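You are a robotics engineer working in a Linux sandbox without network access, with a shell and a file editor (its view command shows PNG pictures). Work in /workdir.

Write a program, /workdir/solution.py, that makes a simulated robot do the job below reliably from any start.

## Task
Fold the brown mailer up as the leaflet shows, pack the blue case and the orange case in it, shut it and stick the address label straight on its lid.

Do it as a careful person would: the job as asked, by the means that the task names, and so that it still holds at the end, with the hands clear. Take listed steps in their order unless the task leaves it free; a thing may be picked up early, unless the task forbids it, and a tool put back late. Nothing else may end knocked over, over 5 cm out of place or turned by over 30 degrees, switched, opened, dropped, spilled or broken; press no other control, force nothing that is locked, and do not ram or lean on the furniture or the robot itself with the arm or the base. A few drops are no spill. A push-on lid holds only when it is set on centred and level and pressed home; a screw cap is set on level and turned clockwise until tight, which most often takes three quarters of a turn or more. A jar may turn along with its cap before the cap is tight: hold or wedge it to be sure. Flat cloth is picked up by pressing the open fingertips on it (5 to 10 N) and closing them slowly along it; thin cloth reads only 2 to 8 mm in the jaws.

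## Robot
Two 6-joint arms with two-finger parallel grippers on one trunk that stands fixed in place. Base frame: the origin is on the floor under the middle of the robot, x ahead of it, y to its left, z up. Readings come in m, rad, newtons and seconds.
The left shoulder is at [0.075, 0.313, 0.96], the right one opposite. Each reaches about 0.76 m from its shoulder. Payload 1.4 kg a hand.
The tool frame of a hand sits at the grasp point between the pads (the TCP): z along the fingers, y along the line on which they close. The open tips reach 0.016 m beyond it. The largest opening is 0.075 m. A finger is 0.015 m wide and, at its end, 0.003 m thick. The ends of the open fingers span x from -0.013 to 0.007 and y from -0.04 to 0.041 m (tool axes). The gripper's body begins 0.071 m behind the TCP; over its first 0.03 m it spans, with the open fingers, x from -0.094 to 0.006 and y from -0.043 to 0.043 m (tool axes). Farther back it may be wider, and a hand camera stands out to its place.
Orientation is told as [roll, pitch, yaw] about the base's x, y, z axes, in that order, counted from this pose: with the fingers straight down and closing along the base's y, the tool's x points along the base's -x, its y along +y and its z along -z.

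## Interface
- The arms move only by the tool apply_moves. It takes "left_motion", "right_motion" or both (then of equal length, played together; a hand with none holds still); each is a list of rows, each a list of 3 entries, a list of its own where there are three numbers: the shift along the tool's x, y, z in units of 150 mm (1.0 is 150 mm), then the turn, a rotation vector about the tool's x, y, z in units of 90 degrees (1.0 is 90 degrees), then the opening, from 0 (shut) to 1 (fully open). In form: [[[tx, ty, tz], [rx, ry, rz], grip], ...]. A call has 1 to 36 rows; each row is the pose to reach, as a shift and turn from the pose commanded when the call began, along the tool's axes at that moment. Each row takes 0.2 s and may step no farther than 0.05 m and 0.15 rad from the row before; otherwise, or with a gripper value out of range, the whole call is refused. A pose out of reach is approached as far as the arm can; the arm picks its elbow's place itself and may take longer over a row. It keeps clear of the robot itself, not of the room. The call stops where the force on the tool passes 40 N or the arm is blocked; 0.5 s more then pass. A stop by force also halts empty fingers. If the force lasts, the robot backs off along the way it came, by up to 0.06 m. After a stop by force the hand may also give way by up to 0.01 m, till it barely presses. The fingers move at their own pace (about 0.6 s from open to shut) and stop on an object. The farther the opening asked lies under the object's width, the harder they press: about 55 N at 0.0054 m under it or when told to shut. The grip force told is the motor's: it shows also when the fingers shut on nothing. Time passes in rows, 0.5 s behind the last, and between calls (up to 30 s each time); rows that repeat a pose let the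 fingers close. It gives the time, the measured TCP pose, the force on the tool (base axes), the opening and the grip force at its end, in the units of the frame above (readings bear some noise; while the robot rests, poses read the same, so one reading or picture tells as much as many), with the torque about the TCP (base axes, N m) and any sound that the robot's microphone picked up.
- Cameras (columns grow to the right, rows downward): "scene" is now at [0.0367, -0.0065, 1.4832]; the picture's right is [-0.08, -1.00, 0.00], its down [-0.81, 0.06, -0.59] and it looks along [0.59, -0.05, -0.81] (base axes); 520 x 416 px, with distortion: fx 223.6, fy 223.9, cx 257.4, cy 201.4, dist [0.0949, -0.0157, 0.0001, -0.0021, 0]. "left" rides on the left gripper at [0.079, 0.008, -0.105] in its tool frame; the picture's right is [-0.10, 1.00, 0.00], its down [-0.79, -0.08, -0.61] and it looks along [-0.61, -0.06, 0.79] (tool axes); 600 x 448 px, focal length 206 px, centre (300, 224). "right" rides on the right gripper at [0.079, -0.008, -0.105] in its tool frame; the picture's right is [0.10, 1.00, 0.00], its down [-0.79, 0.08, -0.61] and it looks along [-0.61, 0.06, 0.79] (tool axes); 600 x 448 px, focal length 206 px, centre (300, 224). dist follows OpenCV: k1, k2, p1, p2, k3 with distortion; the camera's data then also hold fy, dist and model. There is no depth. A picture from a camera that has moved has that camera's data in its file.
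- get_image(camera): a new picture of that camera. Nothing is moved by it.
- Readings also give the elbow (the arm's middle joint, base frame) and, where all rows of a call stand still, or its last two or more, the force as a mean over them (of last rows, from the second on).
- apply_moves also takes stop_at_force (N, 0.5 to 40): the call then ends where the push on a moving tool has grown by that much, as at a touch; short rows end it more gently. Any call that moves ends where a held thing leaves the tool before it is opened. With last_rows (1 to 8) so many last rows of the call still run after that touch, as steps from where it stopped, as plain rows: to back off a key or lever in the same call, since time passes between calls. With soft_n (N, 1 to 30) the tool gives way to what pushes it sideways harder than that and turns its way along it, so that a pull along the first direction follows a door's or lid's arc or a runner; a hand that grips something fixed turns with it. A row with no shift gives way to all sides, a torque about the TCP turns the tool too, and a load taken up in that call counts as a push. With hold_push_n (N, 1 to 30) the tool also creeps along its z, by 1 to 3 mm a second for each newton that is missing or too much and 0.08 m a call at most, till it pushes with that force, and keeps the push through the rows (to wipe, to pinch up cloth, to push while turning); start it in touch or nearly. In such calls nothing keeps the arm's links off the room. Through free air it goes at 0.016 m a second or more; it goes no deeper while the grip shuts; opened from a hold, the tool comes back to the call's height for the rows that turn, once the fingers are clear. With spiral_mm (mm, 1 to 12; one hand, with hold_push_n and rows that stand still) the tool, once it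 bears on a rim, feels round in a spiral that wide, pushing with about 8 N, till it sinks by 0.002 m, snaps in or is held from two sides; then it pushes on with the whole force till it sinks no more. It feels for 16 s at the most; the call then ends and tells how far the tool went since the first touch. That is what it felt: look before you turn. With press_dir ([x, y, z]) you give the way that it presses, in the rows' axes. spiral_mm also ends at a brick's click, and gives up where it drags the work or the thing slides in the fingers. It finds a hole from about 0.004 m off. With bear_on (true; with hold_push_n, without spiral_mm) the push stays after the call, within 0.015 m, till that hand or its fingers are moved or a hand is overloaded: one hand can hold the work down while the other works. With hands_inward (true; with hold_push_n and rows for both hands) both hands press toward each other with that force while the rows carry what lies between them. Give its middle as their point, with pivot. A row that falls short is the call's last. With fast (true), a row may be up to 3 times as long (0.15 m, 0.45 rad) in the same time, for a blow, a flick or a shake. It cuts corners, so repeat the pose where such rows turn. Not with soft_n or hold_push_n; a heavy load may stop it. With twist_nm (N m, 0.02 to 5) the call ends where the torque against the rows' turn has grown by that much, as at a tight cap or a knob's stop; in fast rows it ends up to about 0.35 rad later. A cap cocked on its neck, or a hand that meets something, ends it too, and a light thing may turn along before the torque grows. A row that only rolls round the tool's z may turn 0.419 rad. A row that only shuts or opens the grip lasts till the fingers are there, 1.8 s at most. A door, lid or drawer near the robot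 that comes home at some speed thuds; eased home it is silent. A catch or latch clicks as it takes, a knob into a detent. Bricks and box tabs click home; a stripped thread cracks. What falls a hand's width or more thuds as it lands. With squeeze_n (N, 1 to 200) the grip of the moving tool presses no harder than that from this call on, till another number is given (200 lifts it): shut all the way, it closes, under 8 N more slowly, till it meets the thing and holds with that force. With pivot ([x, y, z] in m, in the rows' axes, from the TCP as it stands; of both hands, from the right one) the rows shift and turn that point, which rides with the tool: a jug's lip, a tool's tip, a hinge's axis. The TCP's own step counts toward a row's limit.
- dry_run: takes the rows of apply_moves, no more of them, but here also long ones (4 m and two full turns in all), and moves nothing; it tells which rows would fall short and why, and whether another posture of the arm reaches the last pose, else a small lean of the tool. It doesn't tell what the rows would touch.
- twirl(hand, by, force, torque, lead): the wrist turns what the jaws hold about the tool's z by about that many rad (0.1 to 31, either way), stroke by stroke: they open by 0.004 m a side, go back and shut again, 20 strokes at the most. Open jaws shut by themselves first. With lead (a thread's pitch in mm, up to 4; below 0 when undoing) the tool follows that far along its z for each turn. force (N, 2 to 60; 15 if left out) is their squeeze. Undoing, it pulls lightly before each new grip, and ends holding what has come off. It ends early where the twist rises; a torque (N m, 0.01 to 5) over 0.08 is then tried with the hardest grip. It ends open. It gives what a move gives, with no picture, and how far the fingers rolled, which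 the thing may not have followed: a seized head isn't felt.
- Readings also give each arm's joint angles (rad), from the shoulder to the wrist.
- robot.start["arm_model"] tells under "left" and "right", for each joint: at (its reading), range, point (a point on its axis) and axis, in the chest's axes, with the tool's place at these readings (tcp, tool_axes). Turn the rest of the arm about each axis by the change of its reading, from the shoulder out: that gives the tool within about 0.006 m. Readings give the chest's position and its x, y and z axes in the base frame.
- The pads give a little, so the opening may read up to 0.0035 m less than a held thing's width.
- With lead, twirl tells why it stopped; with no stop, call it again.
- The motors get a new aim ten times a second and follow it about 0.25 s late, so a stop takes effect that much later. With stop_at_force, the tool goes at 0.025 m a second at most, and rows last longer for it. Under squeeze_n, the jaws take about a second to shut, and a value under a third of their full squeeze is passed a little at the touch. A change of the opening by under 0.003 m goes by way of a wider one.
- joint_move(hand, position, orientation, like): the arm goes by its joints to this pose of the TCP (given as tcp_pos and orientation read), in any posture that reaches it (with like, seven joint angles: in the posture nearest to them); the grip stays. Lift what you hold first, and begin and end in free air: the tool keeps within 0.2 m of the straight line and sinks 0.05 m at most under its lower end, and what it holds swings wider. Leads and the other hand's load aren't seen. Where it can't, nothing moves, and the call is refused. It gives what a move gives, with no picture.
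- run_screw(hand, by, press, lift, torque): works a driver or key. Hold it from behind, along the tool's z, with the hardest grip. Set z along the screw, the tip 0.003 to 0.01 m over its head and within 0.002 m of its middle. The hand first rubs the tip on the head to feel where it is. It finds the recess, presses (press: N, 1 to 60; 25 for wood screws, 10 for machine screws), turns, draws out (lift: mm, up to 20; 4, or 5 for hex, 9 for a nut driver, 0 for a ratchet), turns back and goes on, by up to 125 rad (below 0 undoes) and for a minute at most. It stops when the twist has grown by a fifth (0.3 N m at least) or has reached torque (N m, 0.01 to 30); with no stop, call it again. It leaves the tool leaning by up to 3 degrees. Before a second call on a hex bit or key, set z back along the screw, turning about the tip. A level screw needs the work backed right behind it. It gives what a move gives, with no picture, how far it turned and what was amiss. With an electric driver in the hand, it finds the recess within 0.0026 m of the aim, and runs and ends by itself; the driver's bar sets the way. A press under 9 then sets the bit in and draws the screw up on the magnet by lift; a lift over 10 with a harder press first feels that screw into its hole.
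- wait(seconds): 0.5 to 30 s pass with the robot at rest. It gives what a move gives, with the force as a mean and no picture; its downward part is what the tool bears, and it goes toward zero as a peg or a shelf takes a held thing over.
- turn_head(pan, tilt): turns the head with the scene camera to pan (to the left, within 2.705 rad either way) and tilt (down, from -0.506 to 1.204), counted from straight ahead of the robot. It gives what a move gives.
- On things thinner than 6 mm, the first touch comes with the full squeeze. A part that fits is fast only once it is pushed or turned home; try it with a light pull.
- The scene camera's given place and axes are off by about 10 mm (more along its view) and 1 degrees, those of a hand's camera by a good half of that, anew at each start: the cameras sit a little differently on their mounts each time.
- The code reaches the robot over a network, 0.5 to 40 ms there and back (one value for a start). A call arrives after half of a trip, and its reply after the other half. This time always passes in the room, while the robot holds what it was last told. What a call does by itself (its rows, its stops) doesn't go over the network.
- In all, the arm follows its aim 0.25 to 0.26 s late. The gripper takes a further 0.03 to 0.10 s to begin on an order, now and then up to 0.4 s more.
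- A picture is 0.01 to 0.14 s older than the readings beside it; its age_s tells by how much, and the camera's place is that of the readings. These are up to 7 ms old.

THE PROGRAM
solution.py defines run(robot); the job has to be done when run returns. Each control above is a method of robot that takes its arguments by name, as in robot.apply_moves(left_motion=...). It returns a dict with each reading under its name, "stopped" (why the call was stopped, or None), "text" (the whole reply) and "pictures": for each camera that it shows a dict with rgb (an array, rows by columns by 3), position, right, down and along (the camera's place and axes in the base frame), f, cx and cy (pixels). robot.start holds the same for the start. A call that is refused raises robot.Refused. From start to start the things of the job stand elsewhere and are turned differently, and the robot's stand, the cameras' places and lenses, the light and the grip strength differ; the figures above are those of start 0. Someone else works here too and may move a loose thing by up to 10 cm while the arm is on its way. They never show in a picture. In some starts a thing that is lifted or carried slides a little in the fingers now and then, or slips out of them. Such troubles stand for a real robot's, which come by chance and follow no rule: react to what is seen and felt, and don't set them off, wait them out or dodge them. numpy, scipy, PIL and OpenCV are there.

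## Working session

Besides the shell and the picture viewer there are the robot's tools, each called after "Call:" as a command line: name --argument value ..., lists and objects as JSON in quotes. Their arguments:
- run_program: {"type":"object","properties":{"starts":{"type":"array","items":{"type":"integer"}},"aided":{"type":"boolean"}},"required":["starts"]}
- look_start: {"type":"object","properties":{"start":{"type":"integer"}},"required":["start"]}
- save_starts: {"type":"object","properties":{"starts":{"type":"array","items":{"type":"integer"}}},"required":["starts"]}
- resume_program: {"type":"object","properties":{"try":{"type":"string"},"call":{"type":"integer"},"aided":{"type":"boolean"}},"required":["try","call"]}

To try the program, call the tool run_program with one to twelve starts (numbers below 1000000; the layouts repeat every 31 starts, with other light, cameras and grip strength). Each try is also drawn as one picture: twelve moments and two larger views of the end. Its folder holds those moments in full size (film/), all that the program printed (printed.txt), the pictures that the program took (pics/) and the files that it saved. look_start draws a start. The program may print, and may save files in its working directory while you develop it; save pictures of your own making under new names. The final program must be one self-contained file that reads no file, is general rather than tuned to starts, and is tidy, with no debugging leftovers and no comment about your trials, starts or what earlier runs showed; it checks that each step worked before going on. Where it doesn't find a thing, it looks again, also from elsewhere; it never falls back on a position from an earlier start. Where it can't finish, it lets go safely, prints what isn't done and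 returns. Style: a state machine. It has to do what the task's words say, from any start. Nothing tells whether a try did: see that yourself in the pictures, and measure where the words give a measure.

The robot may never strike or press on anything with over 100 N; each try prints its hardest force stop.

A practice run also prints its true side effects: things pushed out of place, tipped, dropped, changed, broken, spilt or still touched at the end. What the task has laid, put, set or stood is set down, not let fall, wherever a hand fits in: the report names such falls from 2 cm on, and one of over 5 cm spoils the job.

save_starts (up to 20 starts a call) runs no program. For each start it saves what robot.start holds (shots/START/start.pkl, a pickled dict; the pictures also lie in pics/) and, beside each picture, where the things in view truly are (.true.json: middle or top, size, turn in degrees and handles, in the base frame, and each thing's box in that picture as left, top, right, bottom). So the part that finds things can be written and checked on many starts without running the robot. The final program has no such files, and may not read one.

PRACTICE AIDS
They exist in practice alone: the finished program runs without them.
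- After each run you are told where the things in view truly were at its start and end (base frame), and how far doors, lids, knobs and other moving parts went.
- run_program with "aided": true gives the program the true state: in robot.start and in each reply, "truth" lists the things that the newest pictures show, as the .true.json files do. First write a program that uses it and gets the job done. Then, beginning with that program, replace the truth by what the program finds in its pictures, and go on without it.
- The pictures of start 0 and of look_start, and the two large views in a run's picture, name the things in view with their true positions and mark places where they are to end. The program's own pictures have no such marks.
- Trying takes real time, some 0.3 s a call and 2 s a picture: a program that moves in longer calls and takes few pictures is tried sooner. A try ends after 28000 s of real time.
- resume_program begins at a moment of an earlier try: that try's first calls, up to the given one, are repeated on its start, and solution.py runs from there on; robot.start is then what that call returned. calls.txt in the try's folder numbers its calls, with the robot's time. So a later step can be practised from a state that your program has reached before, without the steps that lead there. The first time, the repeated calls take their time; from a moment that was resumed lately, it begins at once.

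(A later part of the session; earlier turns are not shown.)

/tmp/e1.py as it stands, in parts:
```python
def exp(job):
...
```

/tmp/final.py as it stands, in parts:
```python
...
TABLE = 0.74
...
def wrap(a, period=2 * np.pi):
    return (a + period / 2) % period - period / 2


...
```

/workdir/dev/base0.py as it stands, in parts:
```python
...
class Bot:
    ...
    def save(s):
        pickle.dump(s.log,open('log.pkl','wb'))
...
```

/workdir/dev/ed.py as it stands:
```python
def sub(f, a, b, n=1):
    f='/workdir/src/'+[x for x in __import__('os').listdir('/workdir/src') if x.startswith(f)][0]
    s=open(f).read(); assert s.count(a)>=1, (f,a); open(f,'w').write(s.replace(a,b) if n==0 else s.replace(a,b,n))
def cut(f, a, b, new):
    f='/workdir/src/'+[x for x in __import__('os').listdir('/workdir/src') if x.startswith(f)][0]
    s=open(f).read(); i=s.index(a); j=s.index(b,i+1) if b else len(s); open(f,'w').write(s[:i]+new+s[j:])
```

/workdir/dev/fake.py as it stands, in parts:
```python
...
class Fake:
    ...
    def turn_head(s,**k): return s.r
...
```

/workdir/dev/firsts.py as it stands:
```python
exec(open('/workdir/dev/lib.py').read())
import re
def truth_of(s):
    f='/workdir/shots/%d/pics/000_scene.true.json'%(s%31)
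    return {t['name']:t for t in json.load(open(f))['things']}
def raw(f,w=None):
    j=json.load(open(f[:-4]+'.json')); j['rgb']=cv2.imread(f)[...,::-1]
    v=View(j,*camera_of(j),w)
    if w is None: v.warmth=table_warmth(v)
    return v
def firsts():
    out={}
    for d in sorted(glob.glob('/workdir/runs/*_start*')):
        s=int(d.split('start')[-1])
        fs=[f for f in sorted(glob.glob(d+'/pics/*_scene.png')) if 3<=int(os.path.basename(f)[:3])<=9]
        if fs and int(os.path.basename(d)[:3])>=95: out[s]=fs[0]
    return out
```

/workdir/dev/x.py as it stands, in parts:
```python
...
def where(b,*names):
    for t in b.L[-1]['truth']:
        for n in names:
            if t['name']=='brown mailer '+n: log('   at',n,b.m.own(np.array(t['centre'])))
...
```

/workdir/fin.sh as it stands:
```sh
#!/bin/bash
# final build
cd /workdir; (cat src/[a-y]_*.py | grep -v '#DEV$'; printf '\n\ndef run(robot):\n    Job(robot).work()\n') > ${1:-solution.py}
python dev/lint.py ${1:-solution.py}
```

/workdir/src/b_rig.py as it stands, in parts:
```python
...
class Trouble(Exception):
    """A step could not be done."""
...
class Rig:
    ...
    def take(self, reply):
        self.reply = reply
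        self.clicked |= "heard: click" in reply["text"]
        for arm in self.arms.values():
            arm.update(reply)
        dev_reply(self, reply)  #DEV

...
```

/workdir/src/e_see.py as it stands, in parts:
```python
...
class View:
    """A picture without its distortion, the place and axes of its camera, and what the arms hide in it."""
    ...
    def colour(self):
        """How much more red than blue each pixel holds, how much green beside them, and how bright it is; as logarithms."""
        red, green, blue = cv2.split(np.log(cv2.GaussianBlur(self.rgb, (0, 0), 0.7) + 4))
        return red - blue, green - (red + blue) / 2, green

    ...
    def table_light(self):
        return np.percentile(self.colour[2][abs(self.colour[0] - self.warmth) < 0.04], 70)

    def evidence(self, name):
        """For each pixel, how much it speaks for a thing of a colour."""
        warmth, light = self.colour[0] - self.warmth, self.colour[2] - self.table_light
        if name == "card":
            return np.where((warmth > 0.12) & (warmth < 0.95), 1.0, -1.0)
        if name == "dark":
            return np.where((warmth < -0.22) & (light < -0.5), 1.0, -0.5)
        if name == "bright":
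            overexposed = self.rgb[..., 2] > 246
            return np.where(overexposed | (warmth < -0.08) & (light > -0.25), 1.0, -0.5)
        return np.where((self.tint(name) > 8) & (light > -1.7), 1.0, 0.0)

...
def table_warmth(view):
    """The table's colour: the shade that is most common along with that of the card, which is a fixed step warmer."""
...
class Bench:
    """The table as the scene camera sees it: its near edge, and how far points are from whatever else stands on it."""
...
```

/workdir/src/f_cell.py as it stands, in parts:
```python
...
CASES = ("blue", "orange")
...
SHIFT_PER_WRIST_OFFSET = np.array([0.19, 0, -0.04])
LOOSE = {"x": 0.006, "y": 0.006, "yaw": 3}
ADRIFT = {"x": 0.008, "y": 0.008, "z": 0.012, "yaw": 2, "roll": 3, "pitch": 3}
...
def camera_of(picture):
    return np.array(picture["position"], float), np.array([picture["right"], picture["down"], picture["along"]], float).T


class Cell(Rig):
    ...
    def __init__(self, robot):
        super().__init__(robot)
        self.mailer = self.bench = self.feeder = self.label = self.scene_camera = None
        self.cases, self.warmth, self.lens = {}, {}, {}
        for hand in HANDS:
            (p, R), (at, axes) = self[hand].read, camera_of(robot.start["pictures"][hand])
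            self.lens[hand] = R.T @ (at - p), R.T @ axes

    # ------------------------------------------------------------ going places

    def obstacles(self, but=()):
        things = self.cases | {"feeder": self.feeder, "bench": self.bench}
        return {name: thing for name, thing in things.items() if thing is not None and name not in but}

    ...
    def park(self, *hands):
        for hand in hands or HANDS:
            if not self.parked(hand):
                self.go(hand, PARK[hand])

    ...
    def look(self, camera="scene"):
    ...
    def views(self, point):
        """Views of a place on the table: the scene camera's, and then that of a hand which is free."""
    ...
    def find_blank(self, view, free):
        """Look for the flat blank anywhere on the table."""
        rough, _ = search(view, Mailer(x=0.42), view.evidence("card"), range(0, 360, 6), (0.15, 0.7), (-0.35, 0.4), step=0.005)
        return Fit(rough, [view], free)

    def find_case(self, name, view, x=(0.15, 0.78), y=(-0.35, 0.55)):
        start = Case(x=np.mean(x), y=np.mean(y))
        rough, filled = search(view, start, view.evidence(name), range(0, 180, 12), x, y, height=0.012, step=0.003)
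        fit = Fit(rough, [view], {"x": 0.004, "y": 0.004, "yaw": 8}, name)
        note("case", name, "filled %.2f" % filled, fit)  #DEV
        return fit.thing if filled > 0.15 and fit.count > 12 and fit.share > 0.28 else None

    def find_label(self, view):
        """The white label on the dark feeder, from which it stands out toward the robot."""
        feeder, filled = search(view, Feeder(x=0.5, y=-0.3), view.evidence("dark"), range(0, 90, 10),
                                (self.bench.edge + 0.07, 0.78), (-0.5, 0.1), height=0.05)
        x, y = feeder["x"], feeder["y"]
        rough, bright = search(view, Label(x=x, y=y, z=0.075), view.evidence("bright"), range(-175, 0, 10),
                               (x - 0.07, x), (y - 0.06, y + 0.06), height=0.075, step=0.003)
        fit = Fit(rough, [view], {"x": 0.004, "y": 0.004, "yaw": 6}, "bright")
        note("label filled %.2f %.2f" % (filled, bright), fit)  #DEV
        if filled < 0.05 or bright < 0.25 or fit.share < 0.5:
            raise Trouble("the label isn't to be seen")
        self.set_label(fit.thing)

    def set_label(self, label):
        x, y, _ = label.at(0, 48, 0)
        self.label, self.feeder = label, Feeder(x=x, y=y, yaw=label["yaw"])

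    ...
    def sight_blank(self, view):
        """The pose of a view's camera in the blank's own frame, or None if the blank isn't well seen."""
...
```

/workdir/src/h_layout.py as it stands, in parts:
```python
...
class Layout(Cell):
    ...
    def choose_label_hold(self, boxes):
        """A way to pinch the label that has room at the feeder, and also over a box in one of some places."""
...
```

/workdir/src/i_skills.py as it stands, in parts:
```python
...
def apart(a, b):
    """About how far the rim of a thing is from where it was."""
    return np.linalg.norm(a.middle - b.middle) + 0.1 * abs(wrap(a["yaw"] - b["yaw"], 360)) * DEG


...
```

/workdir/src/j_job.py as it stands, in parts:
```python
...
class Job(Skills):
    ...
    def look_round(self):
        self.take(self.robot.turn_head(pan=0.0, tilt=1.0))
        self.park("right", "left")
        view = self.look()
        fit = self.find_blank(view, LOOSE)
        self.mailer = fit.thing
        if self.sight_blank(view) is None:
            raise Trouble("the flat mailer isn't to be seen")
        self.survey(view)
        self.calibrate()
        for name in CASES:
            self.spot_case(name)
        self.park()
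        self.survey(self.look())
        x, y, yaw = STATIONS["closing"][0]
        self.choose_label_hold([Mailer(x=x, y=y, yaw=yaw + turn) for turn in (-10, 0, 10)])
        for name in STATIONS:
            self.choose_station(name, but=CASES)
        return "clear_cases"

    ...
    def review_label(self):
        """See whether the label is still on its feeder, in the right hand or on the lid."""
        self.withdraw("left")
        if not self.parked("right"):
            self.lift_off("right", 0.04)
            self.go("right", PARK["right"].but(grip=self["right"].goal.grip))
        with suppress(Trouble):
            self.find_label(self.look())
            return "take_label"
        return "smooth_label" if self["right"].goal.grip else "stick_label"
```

```bash
cd /workdir; grep -n "def spot_case" -A32 src/i_skills.py; grep -n "def measure" -A40 src/i_skills.py | head -80; grep -n "find_label\|survey\|table_light" src/*.py; ./trb 127; grep -h sliding runs/127_*/log.txt | cut -c1-60 | awk '{printf "%s %s %s %s | ", $3,$4,$5,$6} END {print ""}'
```

```text
189:    def spot_case(self, name):
190-        """Find a case with the scene camera, and failing that with the left hand's from above the table."""
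191-        case = self.find_case(name, self.look())
192-        if case is None:
193-            self.park()
194-            case = self.find_case(name, self.look())
195-        for x, y in ((0.35, 0.3), (0.45, 0.1)):
196-            if case is None:
197-                self.go("left", Way([x, y, 1.0], DOWN @ rot_y(-0.5), 1.0))
198-                case = self.find_case(name, self.look("left"))
199-        if case is None:
200-            raise Trouble("the %s case isn't to be seen" % name)
201-        self.cases[name] = case
202-
203-    def case_hold(self, name, case, leans=CASE_LEANS):
204-        """The end (as the case named from it) and lean at which the left hand best takes a case, and the room that it has."""
205-        options = [(1e-4 * abs(forward - PACKING_LEAN), (case.but(yaw=case["yaw"] + turn), forward))
206-                   for turn in (0, 180) for forward in leans]
207-        hold, room = best_of(options, lambda hold: [self.case_room(name, hold[0], self.mailer, hold[1])], 0.015)
208-        return *hold, room
209-
210-    def check_case(self, name, case):
211-        """See from close by where a case lies exactly."""
212-        seen = self.find_case(name, self.look("left"), *around(case, 0.03))
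213-        if seen is None:
214-            raise Moved("the %s case has been moved" % name)
215-        self.cases[name] = seen.but(yaw=case["yaw"] + wrap(seen["yaw"] - case["yaw"], 180))
216-        return self.cases[name]
217-
218-    def pull_case(self, name, least):
219-        """Draw a case that is hard to take hold of to a better place, with both fingertips on its top.
220-        Tells whether there was a way to do so with some least room."""
221-        case, space = self.cases[name], self.space("left", but=(name, "other arm"))
18:    def measure(self, free=None, guesses=(), view=None):
19-        """Lay the mailer as it is believed to be onto a new picture, and keep the result if it fits.
20-        guesses holds, for each part that is in doubt, a list of the folds that it may have."""
21-        for view in [view] if view else self.views(self.mailer.middle):
22-            fit = fit_mailer(self.mailer, view, LOOSE | (free or {}), guesses)
23-            dev_fit(self, fit, free, [view])  #DEV
24-            if fit.share >= 0.55 and fit.count >= 25:
25-                self.mailer = fit.thing
26-                return self.mailer
27-        raise Trouble("the mailer doesn't look as it should")
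28-
29-    def confirm(self, free=None):
30-        """Make sure that the mailer has stayed in its place while the hands came near."""
31-        before = self.mailer
32-        if apart(self.measure(free), before) > 0.012:
33-            raise Moved("the mailer has been moved")
34-        return self.mailer
35-
36-    def best_axes(self, hand, scenes, touching, usual, tilts, drawback=lambda R: 0):
37-        """Axes for a closed hand whose tip is to follow some points: (mailer, point, way of the other hand) for each moment."""
38-        spaces = [self.space(hand, m, other) for m, _, other in scenes]
39-
40-        def rooms(R):
41-            ways = [at_tip(point, R) for _, point, _ in scenes]
42-            for way, (m, _, _) in zip(ways, scenes):
43-                yield min(0.2 * self[hand].joint_margin(way), clearing(way, m, touching[0]) + 0.008)
44-            for space, way in zip(spaces, ways):
45-                gaps = space.gaps(way)
46-                yield min(gap + 0.014 * (name in touching) for name, gap in gaps.items())
47-                yield 0.25 * min(gaps[name] for name in space.blocks)
48-
49-        R, room = best_of([(0.003 * np.linalg.norm(R - usual) + drawback(R), R) for _, R in leanings(tilts)], rooms, 0.012)
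50-        note("axes", hand, touching[0], "room %.0f off %.0f" % (room * 1000, np.linalg.norm(rotvec(usual.T @ R)) / DEG))  #DEV
51-        if room < -0.004:
52-            raise Trouble("the %s hand has no room at the %s" % (hand, touching[0]))
53-        return R
54-
55-    def press_on(self, way, hand, force):
56-        """Come down on a waypoint gently from just above it, and bear on it."""
57-        self.run(hand, way.but(EZ * 0.01), way.but(EZ * 0.004), way, way.but(push=-2 * EZ), way.but(push=-force * EZ),
58-                 step=0.008, ramp=3)
src/e_see.py:43:    def table_light(self):
src/e_see.py:48:        warmth, light = self.colour[0] - self.warmth, self.colour[2] - self.table_light
src/e_see.py:62:            return (channels[1] - 0.65 * np.exp(self.table_light)) / 4
src/e_see.py:278:        bare = (abs(warmth - view.warmth) < 0.075) & (light > view.table_light - 0.7)
src/f_cell.py:135:    def find_label(self, view):
src/f_cell.py:152:    def survey(self, view):
src/f_cell.py:157:        self.find_label(view)
src/j_job.py:58:        self.survey(view)
src/j_job.py:63:        self.survey(self.look())
src/j_job.py:678:        self.find_label(self.look())
src/j_job.py:691:            self.find_label(self.look())
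src/j_job.py:777:            self.find_label(self.look())
== 98: 1080 DONE back 91 flap 88 front 82 lbe 89 lfe 90 li 98 lo 90 lt 81 lw 100 lid 91 rbe 89 rfe 90 ri 99 ro 90 rt 80 rw 100  label [18.6  1.1 55. ] turn 0.000 tilt 3 [0.794, 0.798]
 730 Movedforced at 35 [bend_flap, dev_force
 796 the lid catches on the box [tuck_lid
 864 "the tuck flap doesnt bend" [tuck_lid, fork_flap
== 104:  898 DONE back 91 flap 88 front 81 lbe 89 lfe 90 li 99 lo 90 lt 81 lw 100 lid 91 rbe 89 rfe 90 ri 100 ro 90 rt 79 rw 101  label [18.1 -0.2 55. ] turn 0.000 tilt 3 [0.794, 0.798]
 687 Movedforced at 35 [bend_flap, dev_force
== 105:  868 DONE back 91 flap 88 front 82 lbe 89 lfe 90 li 96 lo 90 lt 83 lw 100 lid 91 rbe 89 rfe 89 ri 101 ro 90 rt 78 rw 100  label [21.2  0.8 55. ] turn -1.000 tilt 3 [0.794, 0.798]
 666 Movedforced at 35 [bend_flap, dev_force
== 107:  967 DONE back 91 flap 88 front 81 lbe 89 lfe 90 li 100 lo 90 lt 79 lw 100 lid 91 rbe 89 rfe 90 ri 99 ro 90 rt 80 rw 99  label [18.5  2.8 55. ] turn 0.000 tilt 3 [0.794, 0.798]
 152 Slippedwhat the left hand held has slipped out [clear_cases, move_case, go, 
 736 Movedforced at 55 [bend_flap, dev_force
== 108:  846 DONE back 91 flap 88 front 81 lbe 89 lfe 90 li 99 lo 90 lt 80 lw 100 lid 91 rbe 89 rfe 90 ri 100 ro 90 rt 80 rw 100  label [17.1 -0.7 55. ] turn 0.000 tilt 3 [0.794, 0.798]
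 642 Movedforced at 35 [bend_flap, dev_force
== 109:  886 DONE back 91 flap 88 front 81 lbe 89 lfe 90 li 100 lo 90 lt 79 lw 99 lid 91 rbe 89 rfe 90 ri 100 ro 90 rt 79 rw 100  label [20.2 -0.2 55. ] turn 0.000 tilt 3 [0.794, 0.798]
 661 Movedforced at 35 [bend_flap, dev_force
== 110:   12 GAVE UP   12 DONE   
   7 "the label isnt to be seen" [look_round, survey, find_label
   9 "the label isnt to be seen" [look_round, survey, find_label
  10 "the label isnt to be seen" [look_round, survey, find_label
  12 "the label isnt to be seen" [look_round, survey, find_label
== 111:  841 DONE back 91 flap 88 front 82 lbe 89 lfe 90 li 98 lo 90 lt 81 lw 100 lid 91 rbe 89 rfe 90 ri 98 ro 90 rt 81 rw 100  label [17.8  3.  55. ] turn 0.000 tilt 3 [0.794, 0.798]
 141 Movedthe left hand missed the blue case [clear_cases, move_case, take_case
 638 Movedforced at 35 [bend_flap, dev_force
== 112:  940 DONE back 91 flap 88 front 82 lbe 89 lfe 90 li 97 lo 90 lt 82 lw 98 lid 91 rbe 89 rfe 90 ri 99 ro 90 rt 80 rw 100  label [19.6  1.3 55. ] turn 0.000 tilt 3 [0.794, 0.798]
 249 a move was stopped: stopped in row 7 left hand: the arm was blocked; the commanded pose is now the measured one [take_front, 
 616 Slippedwhat the left hand held has slipped out [pack, pack_case, go, 
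 738 Movedforced at 35 [bend_flap, dev_force
== 113:  866 DONE back 91 flap 88 front 82 lbe 89 lfe 90 li 97 lo 90 lt 82 lw 100 lid 91 rbe 89 rfe 90 ri 100 ro 90 rt 79 rw 100  label [19.4  1.3 55. ] turn 0.000 tilt 3 [0.794, 0.798]
 661 Movedforced at 35 [bend_flap, dev_force
== 114:  859 DONE back 91 flap 88 front 82 lbe 89 lfe 90 li 98 lo 90 lt 82 lw 100 lid 91 rbe 89 rfe 90 ri 99 ro 90 rt 80 rw 100  label [18.6  2.1 55. ] turn 1.000 tilt 3 [0.794, 0.798]
 658 Movedforced at 35 [bend_flap, dev_force
== 115:  950 DONE back 91 flap 88 front 82 lbe 89 lfe 90 li 97 lo 90 lt 82 lw 100 lid 91 rbe 89 rfe 90 ri 97 ro 90 rt 82 rw 100  label [19.2  0.7 55. ] turn 0.000 tilt 3 [0.794, 0.798]
 155 Slippedwhat the left hand held has slipped out [clear_cases, move_case, go, 
 606 Slippedwhat the left hand held has slipped out [pack, pack_case, 
 624 Slippedwhat the left hand held has slipped out [pack, pack_case, go, 
 748 Movedforced at 55 [bend_flap, dev_force
[0.5 8.3 2.2] <x | [0.5 1.6 9.3] <x | [0.1 3.4 7.3] <x | [0.3 7.6 8. ] | [0.2 0.8 8.3] <x | [0.5 5.5 4.4] <x | [-0.2 -2. 9.5] <x | [0.2 1.6 6.8] <x | [0. 3.3 6.2] <x | [0.2 0.3 7.7] <x | [0.3 4.4 6.8] <x | [0.1 8. 7.7] <x | [-0.1 0.8 9.7] <x | 
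```

```bash
cd /workdir; cp -r src src_bak_0457; python3 - <<'E'
exec(open('/workdir/dev/ed.py').read())
sub('e','''        return np.percentile(self.colour[2][abs(self.colour[0] - self.warmth) < 0.04], 70)
''','''        warmth, _, light = self.colour
        table = (abs(warmth - self.warmth) < 0.04) & (light > 4.0)
        return np.percentile(light[table] if table.any() else light, 70)
''')
sub('f','''        if filled < 0.05 or bright < 0.25 or fit.share < 0.5:
            raise Trouble("the label isn't to be seen")
        self.set_label(fit.thing)
''','''        return fit.thing if filled > 0.05 and bright > 0.25 and fit.share > 0.5 else None

    def spot_label(self):
        """Find the label with the scene camera, and failing that with the right hand's from above the table."""
        for view in self.views(self.label.middle if self.label else RIGHT_OF_TABLE):
            label = self.find_label(view)
            if label:
                return self.set_label(label)
        raise Trouble("the label isn't to be seen")
''')
sub('f','''        self.find_label(view)
        things''','''        self.spot_label()
        things''')
sub('f','''LOOSE = {''','''RIGHT_OF_TABLE = np.array([0.48, -0.3, TABLE])
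LOOSE = {''')
sub('j','''        self.take(self.robot.turn_head(pan=0.0, tilt=1.0))
        self.park("right", "left")
        view = self.look()
        fit = self.find_blank(view, LOOSE)
        self.mailer = fit.thing
        if self.sight_blank(view) is None:
            raise Trouble("the flat mailer isn't to be seen")
''','''        self.scene_camera = None
        for pan in (0.0, -0.2, 0.2):
            self.take(self.robot.turn_head(pan=pan, tilt=1.0))
            self.park("right", "left")
            view = self.look()
            self.mailer = self.find_blank(view, LOOSE).thing
            if self.sight_blank(view):
                break
        else:
            raise Trouble("the flat mailer isn't to be seen")
''')
sub('j','''        self.find_label(self.look())
        self.choose_label_hold([self.mailer])''','''        self.spot_label()
        self.choose_label_hold([self.mailer])''')
sub('j','''            self.find_label(self.look())
            if apart(before''','''            self.spot_label()
            if apart(before''')
sub('j','''        with suppress(Trouble):
            self.find_label(self.look())
            return "take_label"
''','''        if self.find_label(self.look()):
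            return "take_label"
''')
E
grep -n "find_label\|spot_label" src/*.py; cat > /tmp/t1.py <<'E'
exec(open('/workdir/dev/firsts.py').read())
import io,contextlib
F=firsts()
c=object.__new__(Job); c.cases={}
out=[]
part=int(sys.argv[1])
for s,f in sorted(F.items())[part::2]:
    v=raw(f); T=truth_of(s); L=T['address label']
    c.bench=Bench(v,[]); msgs=[]
    note=lambda *a: msgs.append(a)
    lab=c.find_label(v); m=msgs[-1]; fl,br=map(float,m[0].split()[2:4]); fit=m[1]
    e=np.hypot(fit.thing['x']-L['centre'][0],fit.thing['y']-L['centre'][1])*1000
    out.append((s,np.exp(v.table_light),fl,br,fit.share,e,abs(wrap(fit.thing['yaw']-L['yaw'],360)),lab is not None))
np.save('/tmp/t1_%d.npy'%part,np.array(out,float))
E
python3 /tmp/t1.py 0 & python3 /tmp/t1.py 1; wait; python3 - <<'E'
import numpy as np
np.set_printoptions(precision=2,suppress=True,linewidth=200)
R=np.vstack([np.load('/tmp/t1_%d.npy'%i) for i in (0,1)])
print(np.percentile(R,[0,5,50,95,100],axis=0))
for k in (2,3,4): print(R[np.argsort(R[:,k])[:4]])
print(R[np.argsort(-R[:,5])[:4]]); print(R[R[:,0]==110])
E
```

```text
src/f_cell.py:136:    def find_label(self, view):
src/f_cell.py:147:    def spot_label(self):
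src/f_cell.py:150:            label = self.find_label(view)
src/f_cell.py:164:        self.spot_label()
src/j_job.py:681:        self.spot_label()
src/j_job.py:694:            self.spot_label()
src/j_job.py:779:        if self.find_label(self.look()):
[[  0.   131.41   0.11   0.74   0.62   0.98   0.     1.  ]
 [  5.65 148.7    0.17   0.78   0.69   3.4    0.05   1.  ]
 [ 58.5  178.2    0.31   0.87   0.91  13.78   0.73   1.  ]
 [109.35 209.96   0.44   0.92   1.    32.27   2.56   1.  ]
 [115.   222.4    0.51   0.95   1.    38.86   3.53   1.  ]]
[[ 18.   191.33   0.11   0.78   0.98  14.26   0.8    1.  ]
 [108.   157.23   0.11   0.81   1.    13.89   0.03   1.  ]
 [ 63.   158.22   0.11   0.89   1.    10.54   0.01   1.  ]
 [ 31.   188.68   0.14   0.89   0.97  14.49   1.09   1.  ]]
[[ 78.   176.86   0.37   0.74   0.84  31.22   1.11   1.  ]
 [ 14.   200.52   0.36   0.76   1.     6.82   0.93   1.  ]
 [ 76.   203.39   0.39   0.78   1.    17.68   0.36   1.  ]
 [ 18.   191.33   0.11   0.78   0.98  14.26   0.8    1.  ]]
[[  8.   194.18   0.33   0.9    0.62   9.54   1.32   1.  ]
 [ 39.   197.35   0.4    0.91   0.62  11.82   1.57   1.  ]
 [101.   172.96   0.36   0.95   0.62   7.     1.46   1.  ]
 [ 30.   206.16   0.27   0.8    0.67  30.75   1.53   1.  ]]
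[[ 36.   163.84   0.45   0.86   0.81  38.86   2.88   1.  ]
 [109.   193.49   0.21   0.82   0.84  35.98   0.2    1.  ]
 [106.   162.96   0.33   0.88   0.93  34.42   2.54   1.  ]
 [  3.   176.18   0.35   0.86   0.71  34.01   0.6    1.  ]]
[[110.   167.52   0.34   0.79   0.74  12.44   0.05   1.  ]]
```

```bash
cd /workdir; python3 - <<'E'
exec(open('/workdir/dev/ed.py').read())
sub('e','np.where((warmth < -0.22) & (light < -0.5), 1.0, -0.5)','np.where((warmth < -0.18) & (light < -0.45), 1.0, -0.5)')
E
python3 /tmp/t1.py 0 & python3 /tmp/t1.py 1; wait; python3 - <<'E'
import numpy as np
np.set_printoptions(precision=2,suppress=True,linewidth=200)
R=np.vstack([np.load('/tmp/t1_%d.npy'%i) for i in (0,1)])
print(np.percentile(R,[0,5,50,95,100],axis=0))
for k in (2,): print(R[np.argsort(R[:,k])[:4]])
E
cat > /tmp/t2.py <<'E'
exec(open('/workdir/dev/firsts.py').read())
c=object.__new__(Job); c.cases={}
for s in list(range(300,320))[int(sys.argv[1])::2]:
    st=pickle.load(open('/workdir/shots/%d/start.pkl'%s,'rb')); pic=st['pictures']['scene']
    T={t['name']:t for t in json.load(open('/workdir/shots/%d/pics/000_scene.true.json'%s))['things']}
    v=View(pic,*camera_of(pic)); v.warmth=table_warmth(v); msgs=[]
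    note=lambda *a: msgs.append(a)
    err=lambda t,n: '-' if n not in T else 'NONE' if t is None else '%.0f'%(1000*np.hypot(t['x']-T[n]['centre'][0],t['y']-T[n]['centre'][1]))
    fit=c.find_blank(v,LOOSE); c.mailer=fit.thing; ok=c.sight_blank(v) is not None
    c.bench=Bench(v,[])
    print(s,'w %.2f l %.0f'%(v.warmth,np.exp(v.table_light)),'blank',err(fit.thing,'brown mailer'),ok,'cases',*[err(c.find_case(n,v),n+' case') for n in CASES],'label',err(c.find_label(v),'address label'),msgs[-1][0],'%.2f'%msgs[-1][1].share)
E
python3 /tmp/t2.py 0 > /tmp/a0 & python3 /tmp/t2.py 1 > /tmp/a1; wait; sort /tmp/a0 /tmp/a1
```

```text
[[  0.   131.41   0.2    0.75   0.62   0.98   0.     1.  ]
 [  5.65 148.7    0.26   0.78   0.69   3.4    0.06   1.  ]
 [ 58.5  178.2    0.38   0.87   0.91  13.71   0.77   1.  ]
 [109.35 209.96   0.5    0.92   1.    32.33   2.59   1.  ]
 [115.   222.4    0.56   0.95   1.    38.59   3.35   1.  ]]
[[ 63.   158.22   0.2    0.88   1.    10.72   0.06   1.  ]
 [ 18.   191.33   0.22   0.78   0.98  14.27   0.82   1.  ]
 [108.   157.23   0.22   0.81   1.    13.94   0.03   1.  ]
 [ 51.   156.52   0.24   0.84   1.    16.17   0.02   1.  ]]
300 w 0.11 l 159 blank 11 True cases 12 NONE label NONE label filled 0.68 0.13 0.03
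301 w 0.18 l 172 blank 8 False cases 7 NONE label NONE label filled 0.36 0.41 0.22
302 w 0.09 l 200 blank 19 False cases 21 23 label NONE label filled 0.40 -0.45 0.03
303 w 0.28 l 153 blank 15 False cases 19 21 label 20 label filled 0.22 0.63 0.71
304 w 0.17 l 141 blank 15 False cases 15 17 label NONE label filled 0.47 -0.04 0.03
305 w 0.18 l 175 blank 9 True cases 21 15 label NONE label filled 0.49 0.48 0.21
306 w 0.21 l 193 blank 13 False cases NONE 11 label NONE label filled -0.03 0.54 0.05
307 w 0.25 l 165 blank 26 False cases 26 23 label NONE label filled 0.30 -0.50 0.00
308 w 0.15 l 186 blank 14 False cases NONE 13 label NONE label filled 0.66 1.00 0.00
309 w 0.23 l 151 blank 12 True cases 15 15 label 14 label filled 0.50 0.90 0.69
310 w 0.28 l 159 blank 8 False cases NONE 10 label 7 label filled 0.12 0.78 0.86
311 w 0.15 l 176 blank 7 False cases 6 8 label NONE label filled 0.34 -0.19 0.07
312 w 0.22 l 168 blank 12 True cases 9 9 label 18 label filled 0.46 0.87 0.88
313 w 0.21 l 156 blank 14 False cases 9 NONE label NONE label filled 0.62 0.03 0.00
314 w 0.11 l 160 blank 24 False cases 23 28 label NONE label filled 0.82 0.79 0.21
315 w 0.14 l 193 blank 11 False cases 5 7 label 12 label filled 0.55 0.74 0.76
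316 w 0.17 l 204 blank 23 False cases 26 26 label NONE label filled 0.68 0.99 0.07
317 w 0.11 l 154 blank 41 True cases NONE 45 label 38 label filled 0.48 0.92 0.79
318 w 0.23 l 168 blank 10 False cases 9 10 label NONE label filled 0.27 0.89 0.33
319 w 0.12 l 173 blank 6 False cases 6 NONE label NONE label filled 0.57 0.33 0.16
```

```bash
cd /workdir; ./fin.sh; wc -l solution.py; grep -c "DEV\|note(" solution.py; cp solution.py final_0502.py
```

```text
2724 lines; 0 over 140; 0 over 130; longest 130
2723 solution.py
0
```

Call:
run_program --starts '[116,117,118,119,120,121,122,123,124,125,126,127]'

```text
start 116: the program ran to its end; ended at 896 s after 475 calls; force stops 1, the hardest at 40 N; side effects: none; picture: runs/129_start116/film.png
truly, at the start (base frame, m): brown mailer middle [0.432, -0.005, 0.741], turned -152.0 degrees; blue case middle [0.268, 0.223, 0.748], turned 119.0 degrees; brown mailer inside top [0.434, -0.008, 0.743], turned -152.0 degrees; orange case middle [0.384, 0.299, 0.748], turned -47.0 degrees; address label middle [0.343, -0.311, 0.815], turned -87.0 degrees; brown mailer right inner wall middle [0.281, -0.086, 0.741], turned to -0.0 degrees (shut 90.0, open 0.0); brown mailer right wall top middle [0.307, -0.072, 0.741], turned to -0.0 degrees (shut 90.0, open 0.0); brown mailer right back ear middle [0.379, -0.119, 0.741], turned to 0.0 degrees (shut 90.0, open 0.0); brown mailer right outer wall middle [0.335, -0.057, 0.741], turned to -0.0 degrees (shut 90.0, open 0.0); brown mailer right lid wing middle [0.424, -0.183, 0.741], turned to 0.0 degrees (shut 90.0, open 0.0); brown mailer front wall middle [0.396, 0.063, 0.741], turned to 0.0 degrees (shut 90.0, open 0.0); brown mailer right front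 ear middle [0.307, 0.014, 0.741], turned to -0.0 degrees (shut 90.0, open 0.0); brown mailer left front ear middle [0.485, 0.11, 0.741], turned to -0.0 degrees (shut 90.0, open 0.0); brown mailer back wall middle [0.469, -0.072, 0.741], turned to -0.0 degrees (shut 90.0, open 0.0); label feeder middle [0.391, -0.308, 0.777], turned -87.0 degrees; brown mailer lid middle [0.505, -0.139, 0.741], turned to -0.0 degrees (shut 90.0, open 0.0)
truly, at the end (base frame, m): brown mailer middle [0.462, 0.063, 0.741], turned -82.0 degrees; address label middle [0.465, 0.045, 0.796], turned -82.0 degrees; label feeder middle [0.391, -0.308, 0.777], turned -87.0 degrees; yellow lead middle [0.263, 0.512, 0.743]; green lead middle [0.347, 0.512, 0.743]; yellow plug middle [0.286, 0.638, 0.747], turned 1.0 degrees; green plug middle [0.324, 0.638, 0.747], turned 177.0 degrees; yellow plug middle [0.24, 0.638, 0.747], turned 5.0 degrees; green plug middle [0.37, 0.638, 0.747], turned 1.0 degrees; green knurled adaptor middle [0.41, -0.675, 0.767], turned -90.0 degrees; brown mailer left wall top middle [0.451, 0.142, 0.797], turned to 81.3 degrees (shut 90.0, open 0.0); brown mailer left front ear middle [0.419, 0.137, 0.77], turned to 89.8 degrees (shut 90.0, open 0.0); brown mailer left outer wall middle [0.451, 0.145, 0.769], turned to 89.5 degrees (shut 90.0, open 0.0); brown mailer left inner wall middle [0.451, 0.138, 0.771], turned to 97.9 degrees (shut 90.0, open 0.0); yellow knurled adaptor middle [0.53, -0.675, 0.767], turned -90.0 degrees; fittings board middle [0.5, -0.705, 0.748], turned -90.0 degrees
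truly, parts that move: brown mailer right inner wall turns from 90 (shut) to 0 (open) degrees: -0 at the start, -0 to 106 on the way, 99.1 at the end; brown mailer right wall top turns from 90 (shut) to 0 (open) degrees: -0 at the start, -0 to 86.4 on the way, 80 at the end; brown mailer right back ear turns from 90 (shut) to 0 (open) degrees: 0 at the start, -4.6 to 155.5 on the way, 89.3 at the end; brown mailer right outer wall turns from 90 (shut) to 0 (open) degrees: -0 at the start, -1.7 to 90.9 on the way, 89.6 at the end; brown mailer right lid wing turns from 90 (shut) to 0 (open) degrees: 0 at the start, 0 to 172 on the way, 100.5 at the end; brown mailer front wall turns from 90 (shut) to 0 (open) degrees: 0 at the start, -3.6 to 86.5 on the way, 81.5 at the end; brown mailer right front ear turns from 90 (shut) to 0 (open) degrees: -0 at the start, -0 to 156.4 on the way, 89.8 at the end; brown mailer left front ear turns from 90 (shut) to 0 (open) degrees: -0 at the start, -1.3 to 155.7 on the way, 89.8 at the end

start 117: the program ran to its end; ended at 807 s after 445 calls; force stops 0; side effects: none; picture: runs/129_start117/film.png
truly, at the start (base frame, m): brown mailer middle [0.347, 0.094, 0.741], turned -76.0 degrees; blue case middle [0.533, 0.29, 0.748], turned -140.0 degrees; brown mailer inside top [0.351, 0.095, 0.743], turned -76.0 degrees; orange case middle [0.498, 0.432, 0.748], turned 89.0 degrees; address label middle [0.5, -0.164, 0.815], turned -118.0 degrees; brown mailer right front ear middle [0.298, -0.022, 0.741], turned to -0.0 degrees (shut 90.0, open 0.0); yellow lead middle [0.313, 0.612, 0.743]; brown mailer right outer wall middle [0.374, -0.013, 0.741], turned to -0.0 degrees (shut 90.0, open 0.0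); brown mailer right wall top middle [0.381, -0.043, 0.741], turned to -0.0 degrees (shut 90.0, open 0.0); brown mailer right inner wall middle [0.389, -0.072, 0.741], turned to -0.0 degrees (shut 90.0, open 0.0); brown mailer front wall middle [0.273, 0.076, 0.741], turned to 0.0 degrees (shut 90.0, open 0.0); yellow plug middle [0.29, 0.738, 0.747], turned 5.0 degrees; green lead middle [0.397, 0.612, 0.743]; yellow plug middle [0.336, 0.738, 0.747], turned 1.0 degrees; brown mailer right back ear middle [0.445, 0.014, 0.741], turned to 0.0 degrees (shut 90.0, open 0.0); green plug middle [0.374, 0.738, 0.747], turned 178.0 degrees
truly, at the end (base frame, m): brown mailer middle [0.478, 0.058, 0.741], turned -78.0 degrees; address label middle [0.483, 0.038, 0.796], turned -78.0 degrees; yellow lead middle [0.313, 0.612, 0.743]; green knurled adaptor middle [0.46, -0.575, 0.767], turned -90.0 degrees; green lead middle [0.397, 0.612, 0.743]; brown mailer left wall top middle [0.461, 0.136, 0.797], turned to 82.3 degrees (shut 90.0, open 0.0); brown mailer left front ear middle [0.43, 0.129, 0.77], turned to 89.8 degrees (shut 90.0, open 0.0); brown mailer left outer wall middle [0.46, 0.139, 0.769], turned to 89.5 degrees (shut 90.0, open 0.0); brown mailer left inner wall middle [0.462, 0.132, 0.771], turned to 96.9 degrees (shut 90.0, open 0.0); yellow knurled adaptor middle [0.58, -0.575, 0.767], turned -90.0 degrees; fittings board middle [0.55, -0.605, 0.748], turned -90.0 degrees; yellow plug middle [0.336, 0.738, 0.747], turned 1.0 degrees; label feeder middle [0.542, -0.186, 0.777], turned -118.0 degrees; green plug middle [0.374, 0.738, 0.747], turned 178.0 degrees; green plug middle [0.42, 0.738, 0.747], turned 1.0 degrees; brown mailer lid middle [0.478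, 0.058, 0.794], turned to 91.4 degrees (shut 90.0, open 0.0)
truly, parts that move: brown mailer right front ear turns from 90 (shut) to 0 (open) degrees: -0 at the start, -1.1 to 155.7 on the way, 89.8 at the end; brown mailer right outer wall turns from 90 (shut) to 0 (open) degrees: -0 at the start, -1.7 to 91.2 on the way, 89.5 at the end; brown mailer right wall top turns from 90 (shut) to 0 (open) degrees: -0 at the start, -0.1 to 87.2 on the way, 82.6 at the end; brown mailer right inner wall turns from 90 (shut) to 0 (open) degrees: -0 at the start, -0 to 105.9 on the way, 96.6 at the end; brown mailer front wall turns from 90 (shut) to 0 (open) degrees: 0 at the start, -5.6 to 86 on the way, 81.7 at the end; brown mailer right back ear turns from 90 (shut) to 0 (open) degrees: 0 at the start, -5.4 to 153.1 on the way, 89.4 at the end; brown mailer left inner wall turns from 90 (shut) to 0 (open) degrees: -0 at the start, -5.1 to 111.3 on the way, 96.9 at the end; brown mailer left wall top turns from 90 (shut) to 0 (open) degrees: -0 at the start, -3.9 to 93.3 on the way, 82.3 at the end

start 118: the program ran to its end; ended at 889 s after 489 calls; force stops 0; side effects: none; picture: runs/129_start118/film.png
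truly, at the start (base frame, m): brown mailer middle [0.373, 0.093, 0.741], turned -112.0 degrees; blue case middle [0.389, 0.398, 0.748], turned -147.0 degrees; brown mailer inside top [0.376, 0.092, 0.743], turned -112.0 degrees; orange case middle [0.494, 0.328, 0.748], turned 147.0 degrees; address label middle [0.347, -0.169, 0.815], turned -100.0 degrees; brown mailer right front ear middle [0.264, 0.028, 0.741], turned to -0.0 degrees (shut 90.0, open 0.0); brown mailer right wall top middle [0.319, -0.038, 0.741], turned to -0.0 degrees (shut 90.0, open 0.0); brown mailer right outer wall middle [0.331, -0.01, 0.741], turned to -0.0 degrees (shut 90.0, open 0.0); brown mailer right inner wall middle [0.308, -0.066, 0.741], turned to -0.0 degrees (shut 90.0, open 0.0); brown mailer left front ear middle [0.341, 0.215, 0.741], turned to -0.0 degrees (shut 90.0, open 0.0); brown mailer left inner wall middle [0.437, 0.252, 0.741], turned to -0.0 degrees (shut 90.0, open 0.0); brown mailer left wall top middle [0.426, 0.224, 0.741], turned to -0.0 degrees (shut 90.0, open 0.0); brown mailer left outer wall middle [0.415, 0.196, 0.741], turned to -0.0 degrees (shut 90.0, open 0.0); brown mailer front wall middle [0.302, 0.122, 0.741], turned to 0.0 degrees (shut 90.0, open 0.0); brown mailer right back ear middle [0.404, -0.029, 0.741], turned to 0.0 degrees (shut 90.0, open 0.0); label feeder middle [0.394, -0.178, 0.777], turned -100.0 degrees
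truly, at the end (base frame, m): brown mailer middle [0.449, 0.062, 0.741], turned -80.0 degrees; address label middle [0.454, 0.047, 0.796], turned -80.0 degrees; yellow lead middle [0.313, 0.612, 0.743]; green knurled adaptor middle [0.46, -0.575, 0.767], turned -90.0 degrees; green lead middle [0.397, 0.612, 0.743]; label feeder middle [0.394, -0.178, 0.777], turned -100.0 degrees; brown mailer left wall top middle [0.434, 0.141, 0.797], turned to 85.5 degrees (shut 90.0, open 0.0); brown mailer left front ear middle [0.403, 0.136, 0.77], turned to 89.8 degrees (shut 90.0, open 0.0); brown mailer left outer wall middle [0.434, 0.145, 0.769], turned to 89.5 degrees (shut 90.0, open 0.0); brown mailer left inner wall middle [0.435, 0.138, 0.77], turned to 93.7 degrees (shut 90.0, open 0.0); yellow knurled adaptor middle [0.58, -0.575, 0.767], turned -90.0 degrees; fittings board middle [0.55, -0.605, 0.748], turned -90.0 degrees; yellow plug middle [0.336, 0.738, 0.747], turned 1.0 degrees; green plug middle [0.374, 0.738, 0.747], turned 178.0 degrees; green plug middle [0.42, 0.738, 0.747], turned 1.0 degrees; brown mailer lid middle [0.449, 0.062, 0.794], turned to 91.4 degrees (shut 90.0, open 0.0)
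truly, parts that move: brown mailer right front ear turns from 90 (shut) to 0 (open) degrees: -0 at the start, -0 to 153.1 on the way, 89.4 at the end; brown mailer right wall top turns from 90 (shut) to 0 (open) degrees: -0 at the start, -0 to 87.5 on the way, 76.9 at the end; brown mailer right outer wall turns from 90 (shut) to 0 (open) degrees: -0 at the start, -1.7 to 91.1 on the way, 89.6 at the end; brown mailer right inner wall turns from 90 (shut) to 0 (open) degrees: -0 at the start, -0 to 111 on the way, 102.1 at the end; brown mailer left front ear turns from 90 (shut) to 0 (open) degrees: -0 at the start, -1.4 to 152.6 on the way, 89.8 at the end; brown mailer left inner wall turns from 90 (shut) to 0 (open) degrees: -0 at the start, -4.1 to 108.5 on the way, 93.7 at the end; brown mailer left wall top turns from 90 (shut) to 0 (open) degrees: -0 at the start, -2.7 to 92.6 on the way, 85.5 at the end; brown mailer left outer wall turns from 90 (shut) to 0 (open) degrees: -0 at the start, -0 to 90.5 on the way, 89.5 at the end

start 119: the program ran to its end; ended at 919 s after 498 calls; force stops 0; side effects: none; picture: runs/129_start119/film.png
truly, at the start (base frame, m): brown mailer middle [0.34, 0.022, 0.741], turned -70.0 degrees; blue case middle [0.593, 0.284, 0.748], turned 173.0 degrees; brown mailer inside top [0.343, 0.023, 0.743], turned -70.0 degrees; orange case middle [0.457, 0.29, 0.748], turned 161.0 degrees; address label middle [0.514, -0.293, 0.815], turned -75.0 degrees; brown mailer right front ear middle [0.303, -0.099, 0.741], turned to -0.0 degrees (shut 90.0, open 0.0); brown mailer left back ear middle [0.376, 0.143, 0.741], turned to 0.0 degrees (shut 90.0, open 0.0); brown mailer left wall top middle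 [0.291, 0.155, 0.741], turned to -0.0 degrees (shut 90.0, open 0.0); brown mailer left outer wall middle [0.302, 0.126, 0.741], turned to -0.0 degrees (shut 90.0, open 0.0); brown mailer right outer wall middle [0.378, -0.083, 0.741], turned to -0.0 degrees (shut 90.0, open 0.0); brown mailer left inner wall middle [0.281, 0.183, 0.741], turned to -0.0 degrees (shut 90.0, open 0.0); brown mailer right wall top middle [0.388, -0.112, 0.741], turned to -0.0 degrees (shut 90.0, open 0.0); brown mailer right inner wall middle [0.399, -0.14, 0.741], turned to -0.0 degrees (shut 90.0, open 0.0); brown mailer left lid wing middle [0.452, 0.16, 0.741], turned to 0.0 degrees (shut 90.0, open 0.0); brown mailer front wall middle [0.268, -0.005, 0.741], turned to 0.0 degrees (shut 90.0, open 0.0); brown mailer back wall middle [0.412, 0.048, 0.741], turned to -0.0 degrees (shut 90.0, open 0.0)
truly, at the end (base frame, m): brown mailer middle [0.477, 0.068, 0.741], turned -81.0 degrees; address label middle [0.481, 0.049, 0.796], turned -80.0 degrees; yellow lead middle [0.313, 0.512, 0.743]; green lead middle [0.397, 0.512, 0.743]; yellow plug middle [0.29, 0.638, 0.747], turned 5.0 degrees; yellow plug middle [0.336, 0.638, 0.747], turned 1.0 degrees; green plug middle [0.374, 0.638, 0.747], turned 177.0 degrees; green plug middle [0.42, 0.638, 0.747], turned 1.0 degrees; label feeder middle [0.56, -0.28, 0.777], turned -75.0 degrees; green knurled adaptor middle [0.46, -0.675, 0.767], turned -90.0 degrees; brown mailer left wall top middle [0.463, 0.147, 0.797], turned to 77.8 degrees (shut 90.0, open 0.0); brown mailer left front ear middle [0.431, 0.141, 0.771], turned to 89.9 degrees (shut 90.0, open 0.0); brown mailer left outer wall middle [0.463, 0.15, 0.769], turned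 to 89.6 degrees (shut 90.0, open 0.0); brown mailer left inner wall middle [0.464, 0.143, 0.771], turned to 101.3 degrees (shut 90.0, open 0.0); yellow knurled adaptor middle [0.58, -0.675, 0.767], turned -90.0 degrees; brown mailer lid middle [0.477, 0.068, 0.794], turned to 91.4 degrees (shut 90.0, open 0.0)
truly, parts that move: brown mailer right front ear turns from 90 (shut) to 0 (open) degrees: -0 at the start, -0 to 158.6 on the way, 89.8 at the end; brown mailer left back ear turns from 90 (shut) to 0 (open) degrees: 0 at the start, -5.1 to 156.7 on the way, 89.4 at the end; brown mailer left wall top turns from 90 (shut) to 0 (open) degrees: -0 at the start, -1.9 to 91.1 on the way, 77.8 at the end; brown mailer left outer wall turns from 90 (shut) to 0 (open) degrees: -0 at the start, -0 to 90.5 on the way, 89.6 at the end; brown mailer right outer wall turns from 90 (shut) to 0 (open) degrees: -0 at the start, -1.6 to 91.1 on the way, 89.7 at the end; brown mailer left inner wall turns from 90 (shut) to 0 (open) degrees: -0 at the start, -2.3 to 112.4 on the way, 101.3 at the end; brown mailer right wall top turns from 90 (shut) to 0 (open) degrees: -0 at the start, -0.1 to 82.7 on the way, 73.3 at the end; brown mailer right inner wall turns from 90 (shut) to 0 (open) degrees: -0 at the start, -0 to 112.1 on the way, 105.7 at the end

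start 120: the program ran to its end; ended at 847 s after 459 calls; force stops 0; side effects: none; picture: runs/129_start120/film.png
truly, at the start (base frame, m): brown mailer middle [0.511, 0.059, 0.741], turned 54.0 degrees; blue case middle [0.613, 0.385, 0.748], turned -84.0 degrees; brown mailer inside top [0.508, 0.061, 0.743], turned 54.0 degrees; orange case middle [0.416, 0.34, 0.748], turned -35.0 degrees; address label middle [0.546, -0.186, 0.815], turned -93.0 degrees; brown mailer left inner wall middle [0.411, -0.081, 0.741], turned to -0.0 degrees (shut 90.0, open 0.0); brown mailer left wall top middle [0.428, -0.057, 0.741], turned to -0.0 degrees (shut 90.0, open 0.0); brown mailer left back ear middle [0.391, 0.02, 0.741], turned to 0.0 degrees (shut 90.0, open 0.0); brown mailer left outer wall middle [0.446, -0.032, 0.741], turned to -0.0 degrees (shut 90.0, open 0.0); brown mailer left lid wing middle [0.333, 0.073, 0.741], turned to 0.0 degrees (shut 90.0, open 0.0); brown mailer left front ear middle [0.513, -0.068, 0.741], turned to -0.0 degrees (shut 90.0, open 0.0); brown mailer back wall middle [0.448, 0.104, 0.741], turned to -0.0 degrees (shut 90.0, open 0.0); yellow lead middle [0.363, 0.612, 0.743]; brown mailer lid middle [0.387, 0.148, 0.741], turned to -0.0 degrees (shut 90.0, open 0.0); label feeder middle [0.594, -0.188, 0.777], turned -93.0 degrees; brown mailer front wall middle [0.573, 0.014, 0.741], turned to 0.0 degrees (shut 90.0, open 0.0)
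truly, at the end (base frame, m): brown mailer middle [0.454, 0.079, 0.741], turned -79.0 degrees; address label middle [0.459, 0.062, 0.796], turned -79.0 degrees; yellow lead middle [0.363, 0.612, 0.743]; green knurled adaptor middle [0.51, -0.575, 0.767], turned -90.0 degrees; green lead middle [0.447, 0.612, 0.743]; brown mailer left wall top middle [0.438, 0.158, 0.797], turned to 83.3 degrees (shut 90.0, open 0.0); brown mailer left front ear middle [0.407, 0.151, 0.77], turned to 89.8 degrees (shut 90.0, open 0.0); brown mailer left outer wall middle [0.438, 0.161, 0.769], turned to 89.5 degrees (shut 90.0, open 0.0); brown mailer left inner wall middle [0.439, 0.154, 0.771], turned to 95.9 degrees (shut 90.0, open 0.0); yellow plug middle [0.34, 0.738, 0.747], turned 5.0 degrees; yellow plug middle [0.386, 0.738, 0.747], turned 1.0 degrees; green plug middle [0.424, 0.738, 0.747], turned 177.0 degrees; brown mailer lid middle [0.454, 0.079, 0.794], turned to 91.4 degrees (shut 90.0, open 0.0); brown mailer front wall middle [0.401, 0.069, 0.768], turned to 81.7 degrees (shut 90.0, open 0.0); brown mailer tuck flap middle [0.408, 0.07, 0.768], turned to 87.9 degrees (shut 90.0, open 0.0); yellow knurled adaptor middle [0.63, -0.575, 0.767], turned -90.0 degrees
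truly, parts that move: brown mailer left inner wall turns from 90 (shut) to 0 (open) degrees: -0 at the start, -2.7 to 107.5 on the way, 95.9 at the end; brown mailer left wall top turns from 90 (shut) to 0 (open) degrees: -0 at the start, -1.7 to 90.7 on the way, 83.3 at the end; brown mailer left back ear turns from 90 (shut) to 0 (open) degrees: 0 at the start, -5.2 to 156.3 on the way, 89.4 at the end; brown mailer left outer wall turns from 90 (shut) to 0 (open) degrees: -0 at the start, -0 to 90.5 on the way, 89.5 at the end; brown mailer left lid wing turns from 90 (shut) to 0 (open) degrees: 0 at the start, -0.1 to 171.1 on the way, 99.6 at the end; brown mailer left front ear turns from 90 (shut) to 0 (open) degrees: -0 at the start, -0.7 to 149.4 on the way, 89.8 at the end; brown mailer back wall turns from 90 (shut) to 0 (open) degrees: -0 at the start, -0 to 139.9 on the way, 91.4 at the end; brown mailer lid turns from 90 (shut) to 0 (open) degrees: -0 at the start, -2.5 to 91.4 on the way, 91.4 at the end

start 121: the program ran to its end; ended at 987 s after 540 calls; force stops 1, the hardest at 40 N; side effects: none; picture: runs/129_start121/film.png
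truly, at the start (base frame, m): brown mailer middle [0.41, 0.01, 0.741], turned -9.0 degrees; blue case middle [0.451, 0.341, 0.748], turned 56.0 degrees; brown mailer inside top [0.411, 0.014, 0.743], turned -9.0 degrees; orange case middle [0.282, 0.292, 0.748], turned -108.0 degrees; address label middle [0.358, -0.259, 0.815], turned -66.0 degrees; brown mailer left front ear middle [0.298, -0.049, 0.741], turned to -0.0 degrees (shut 90.0, open 0.0); brown mailer left lid wing middle [0.343, 0.175, 0.741], turned to 0.0 degrees (shut 90.0, open 0.0); brown mailer left wall top middle [0.27, 0.032, 0.741], turned to -0.0 degrees (shut 90.0, open 0.0); brown mailer left outer wall middle [0.3, 0.027, 0.741], turned to -0.0 degrees (shut 90.0, open 0.0); brown mailer left inner wall middle [0.24, 0.036, 0.741], turned to -0.0 degrees (shut 90.0, open 0.0); brown mailer left back ear middle [0.321, 0.1, 0.741], turned to 0.0 degrees (shut 90.0, open 0.0); brown mailer tuck flap middle [0.444, 0.232, 0.741], turned to -0.0 degrees (shut 90.0, open 0.0); brown mailer lid middle [0.433, 0.161, 0.741], turned to -0.0 degrees (shut 90.0, open 0.0); brown mailer front wall middle [0.398, -0.065, 0.741], turned to 0.0 degrees (shut 90.0, open 0.0); brown mailer back wall middle [0.422, 0.087, 0.741], turned to -0.0 degrees (shut 90.0, open 0.0); label feeder middle [0.401, -0.24, 0.777], turned -66.0 degrees
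truly, at the end (base frame, m): address label middle [0.446, -0.008, 0.796], turned -71.0 degrees; yellow lead middle [0.263, 0.562, 0.743]; green lead middle [0.347, 0.562, 0.743]; label feeder middle [0.401, -0.24, 0.777], turned -66.0 degrees; green knurled adaptor middle [0.41, -0.625, 0.767], turned -90.0 degrees; yellow plug middle [0.286, 0.688, 0.747], turned 1.0 degrees; green plug middle [0.324, 0.688, 0.747], turned 177.0 degrees; yellow plug middle [0.24, 0.688, 0.747], turned 5.0 degrees; green plug middle [0.37, 0.688, 0.747], turned 1.0 degrees; yellow knurled adaptor middle [0.53, -0.625, 0.767], turned -90.0 degrees; fittings board middle [0.5, -0.655, 0.748], turned -90.0 degrees; brown mailer left wall top middle [0.417, 0.084, 0.797], turned to 82.1 degrees (shut 90.0, open 0.0); brown mailer left outer wall middle [0.415, 0.088, 0.769], turned to 89.5 degrees (shut 90.0, open 0.0); brown mailer left front ear middle [0.386, 0.074, 0.77], turned to 89.8 degrees (shut 90.0, open 0.0); brown mailer left inner wall middle [0.418, 0.081, 0.771], turned to 97.1 degrees (shut 90.0, open 0.0); brown mailer right front ear middle [0.439, -0.077, 0.77], turned to 89.8 degrees (shut 90.0, open 0.0)
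truly, parts that move: brown mailer left front ear turns from 90 (shut) to 0 (open) degrees: -0 at the start, -1.5 to 162.4 on the way, 89.8 at the end; brown mailer left lid wing turns from 90 (shut) to 0 (open) degrees: 0 at the start, 0 to 168.5 on the way, 100.4 at the end; brown mailer left wall top turns from 90 (shut) to 0 (open) degrees: -0 at the start, -2.6 to 93.1 on the way, 82.1 at the end; brown mailer left outer wall turns from 90 (shut) to 0 (open) degrees: -0 at the start, -0 to 90.5 on the way, 89.5 at the end; brown mailer left inner wall turns from 90 (shut) to 0 (open) degrees: -0 at the start, -2.9 to 110.6 on the way, 97.1 at the end; brown mailer left back ear turns from 90 (shut) to 0 (open) degrees: 0 at the start, -5.2 to 155.8 on the way, 89.4 at the end; brown mailer tuck flap turns from 90 (shut) to 0 (open) degrees: -0 at the start, -0 to 116.5 on the way, 87.9 at the end; brown mailer lid turns from 90 (shut) to 0 (open) degrees: -0 at the start, -2.3 to 91.4 on the way, 91.4 at the end

start 122: the program ran to its end; ended at 854 s after 478 calls; force stops 1, the hardest at 40 N; side effects: none; picture: runs/129_start122/film.png
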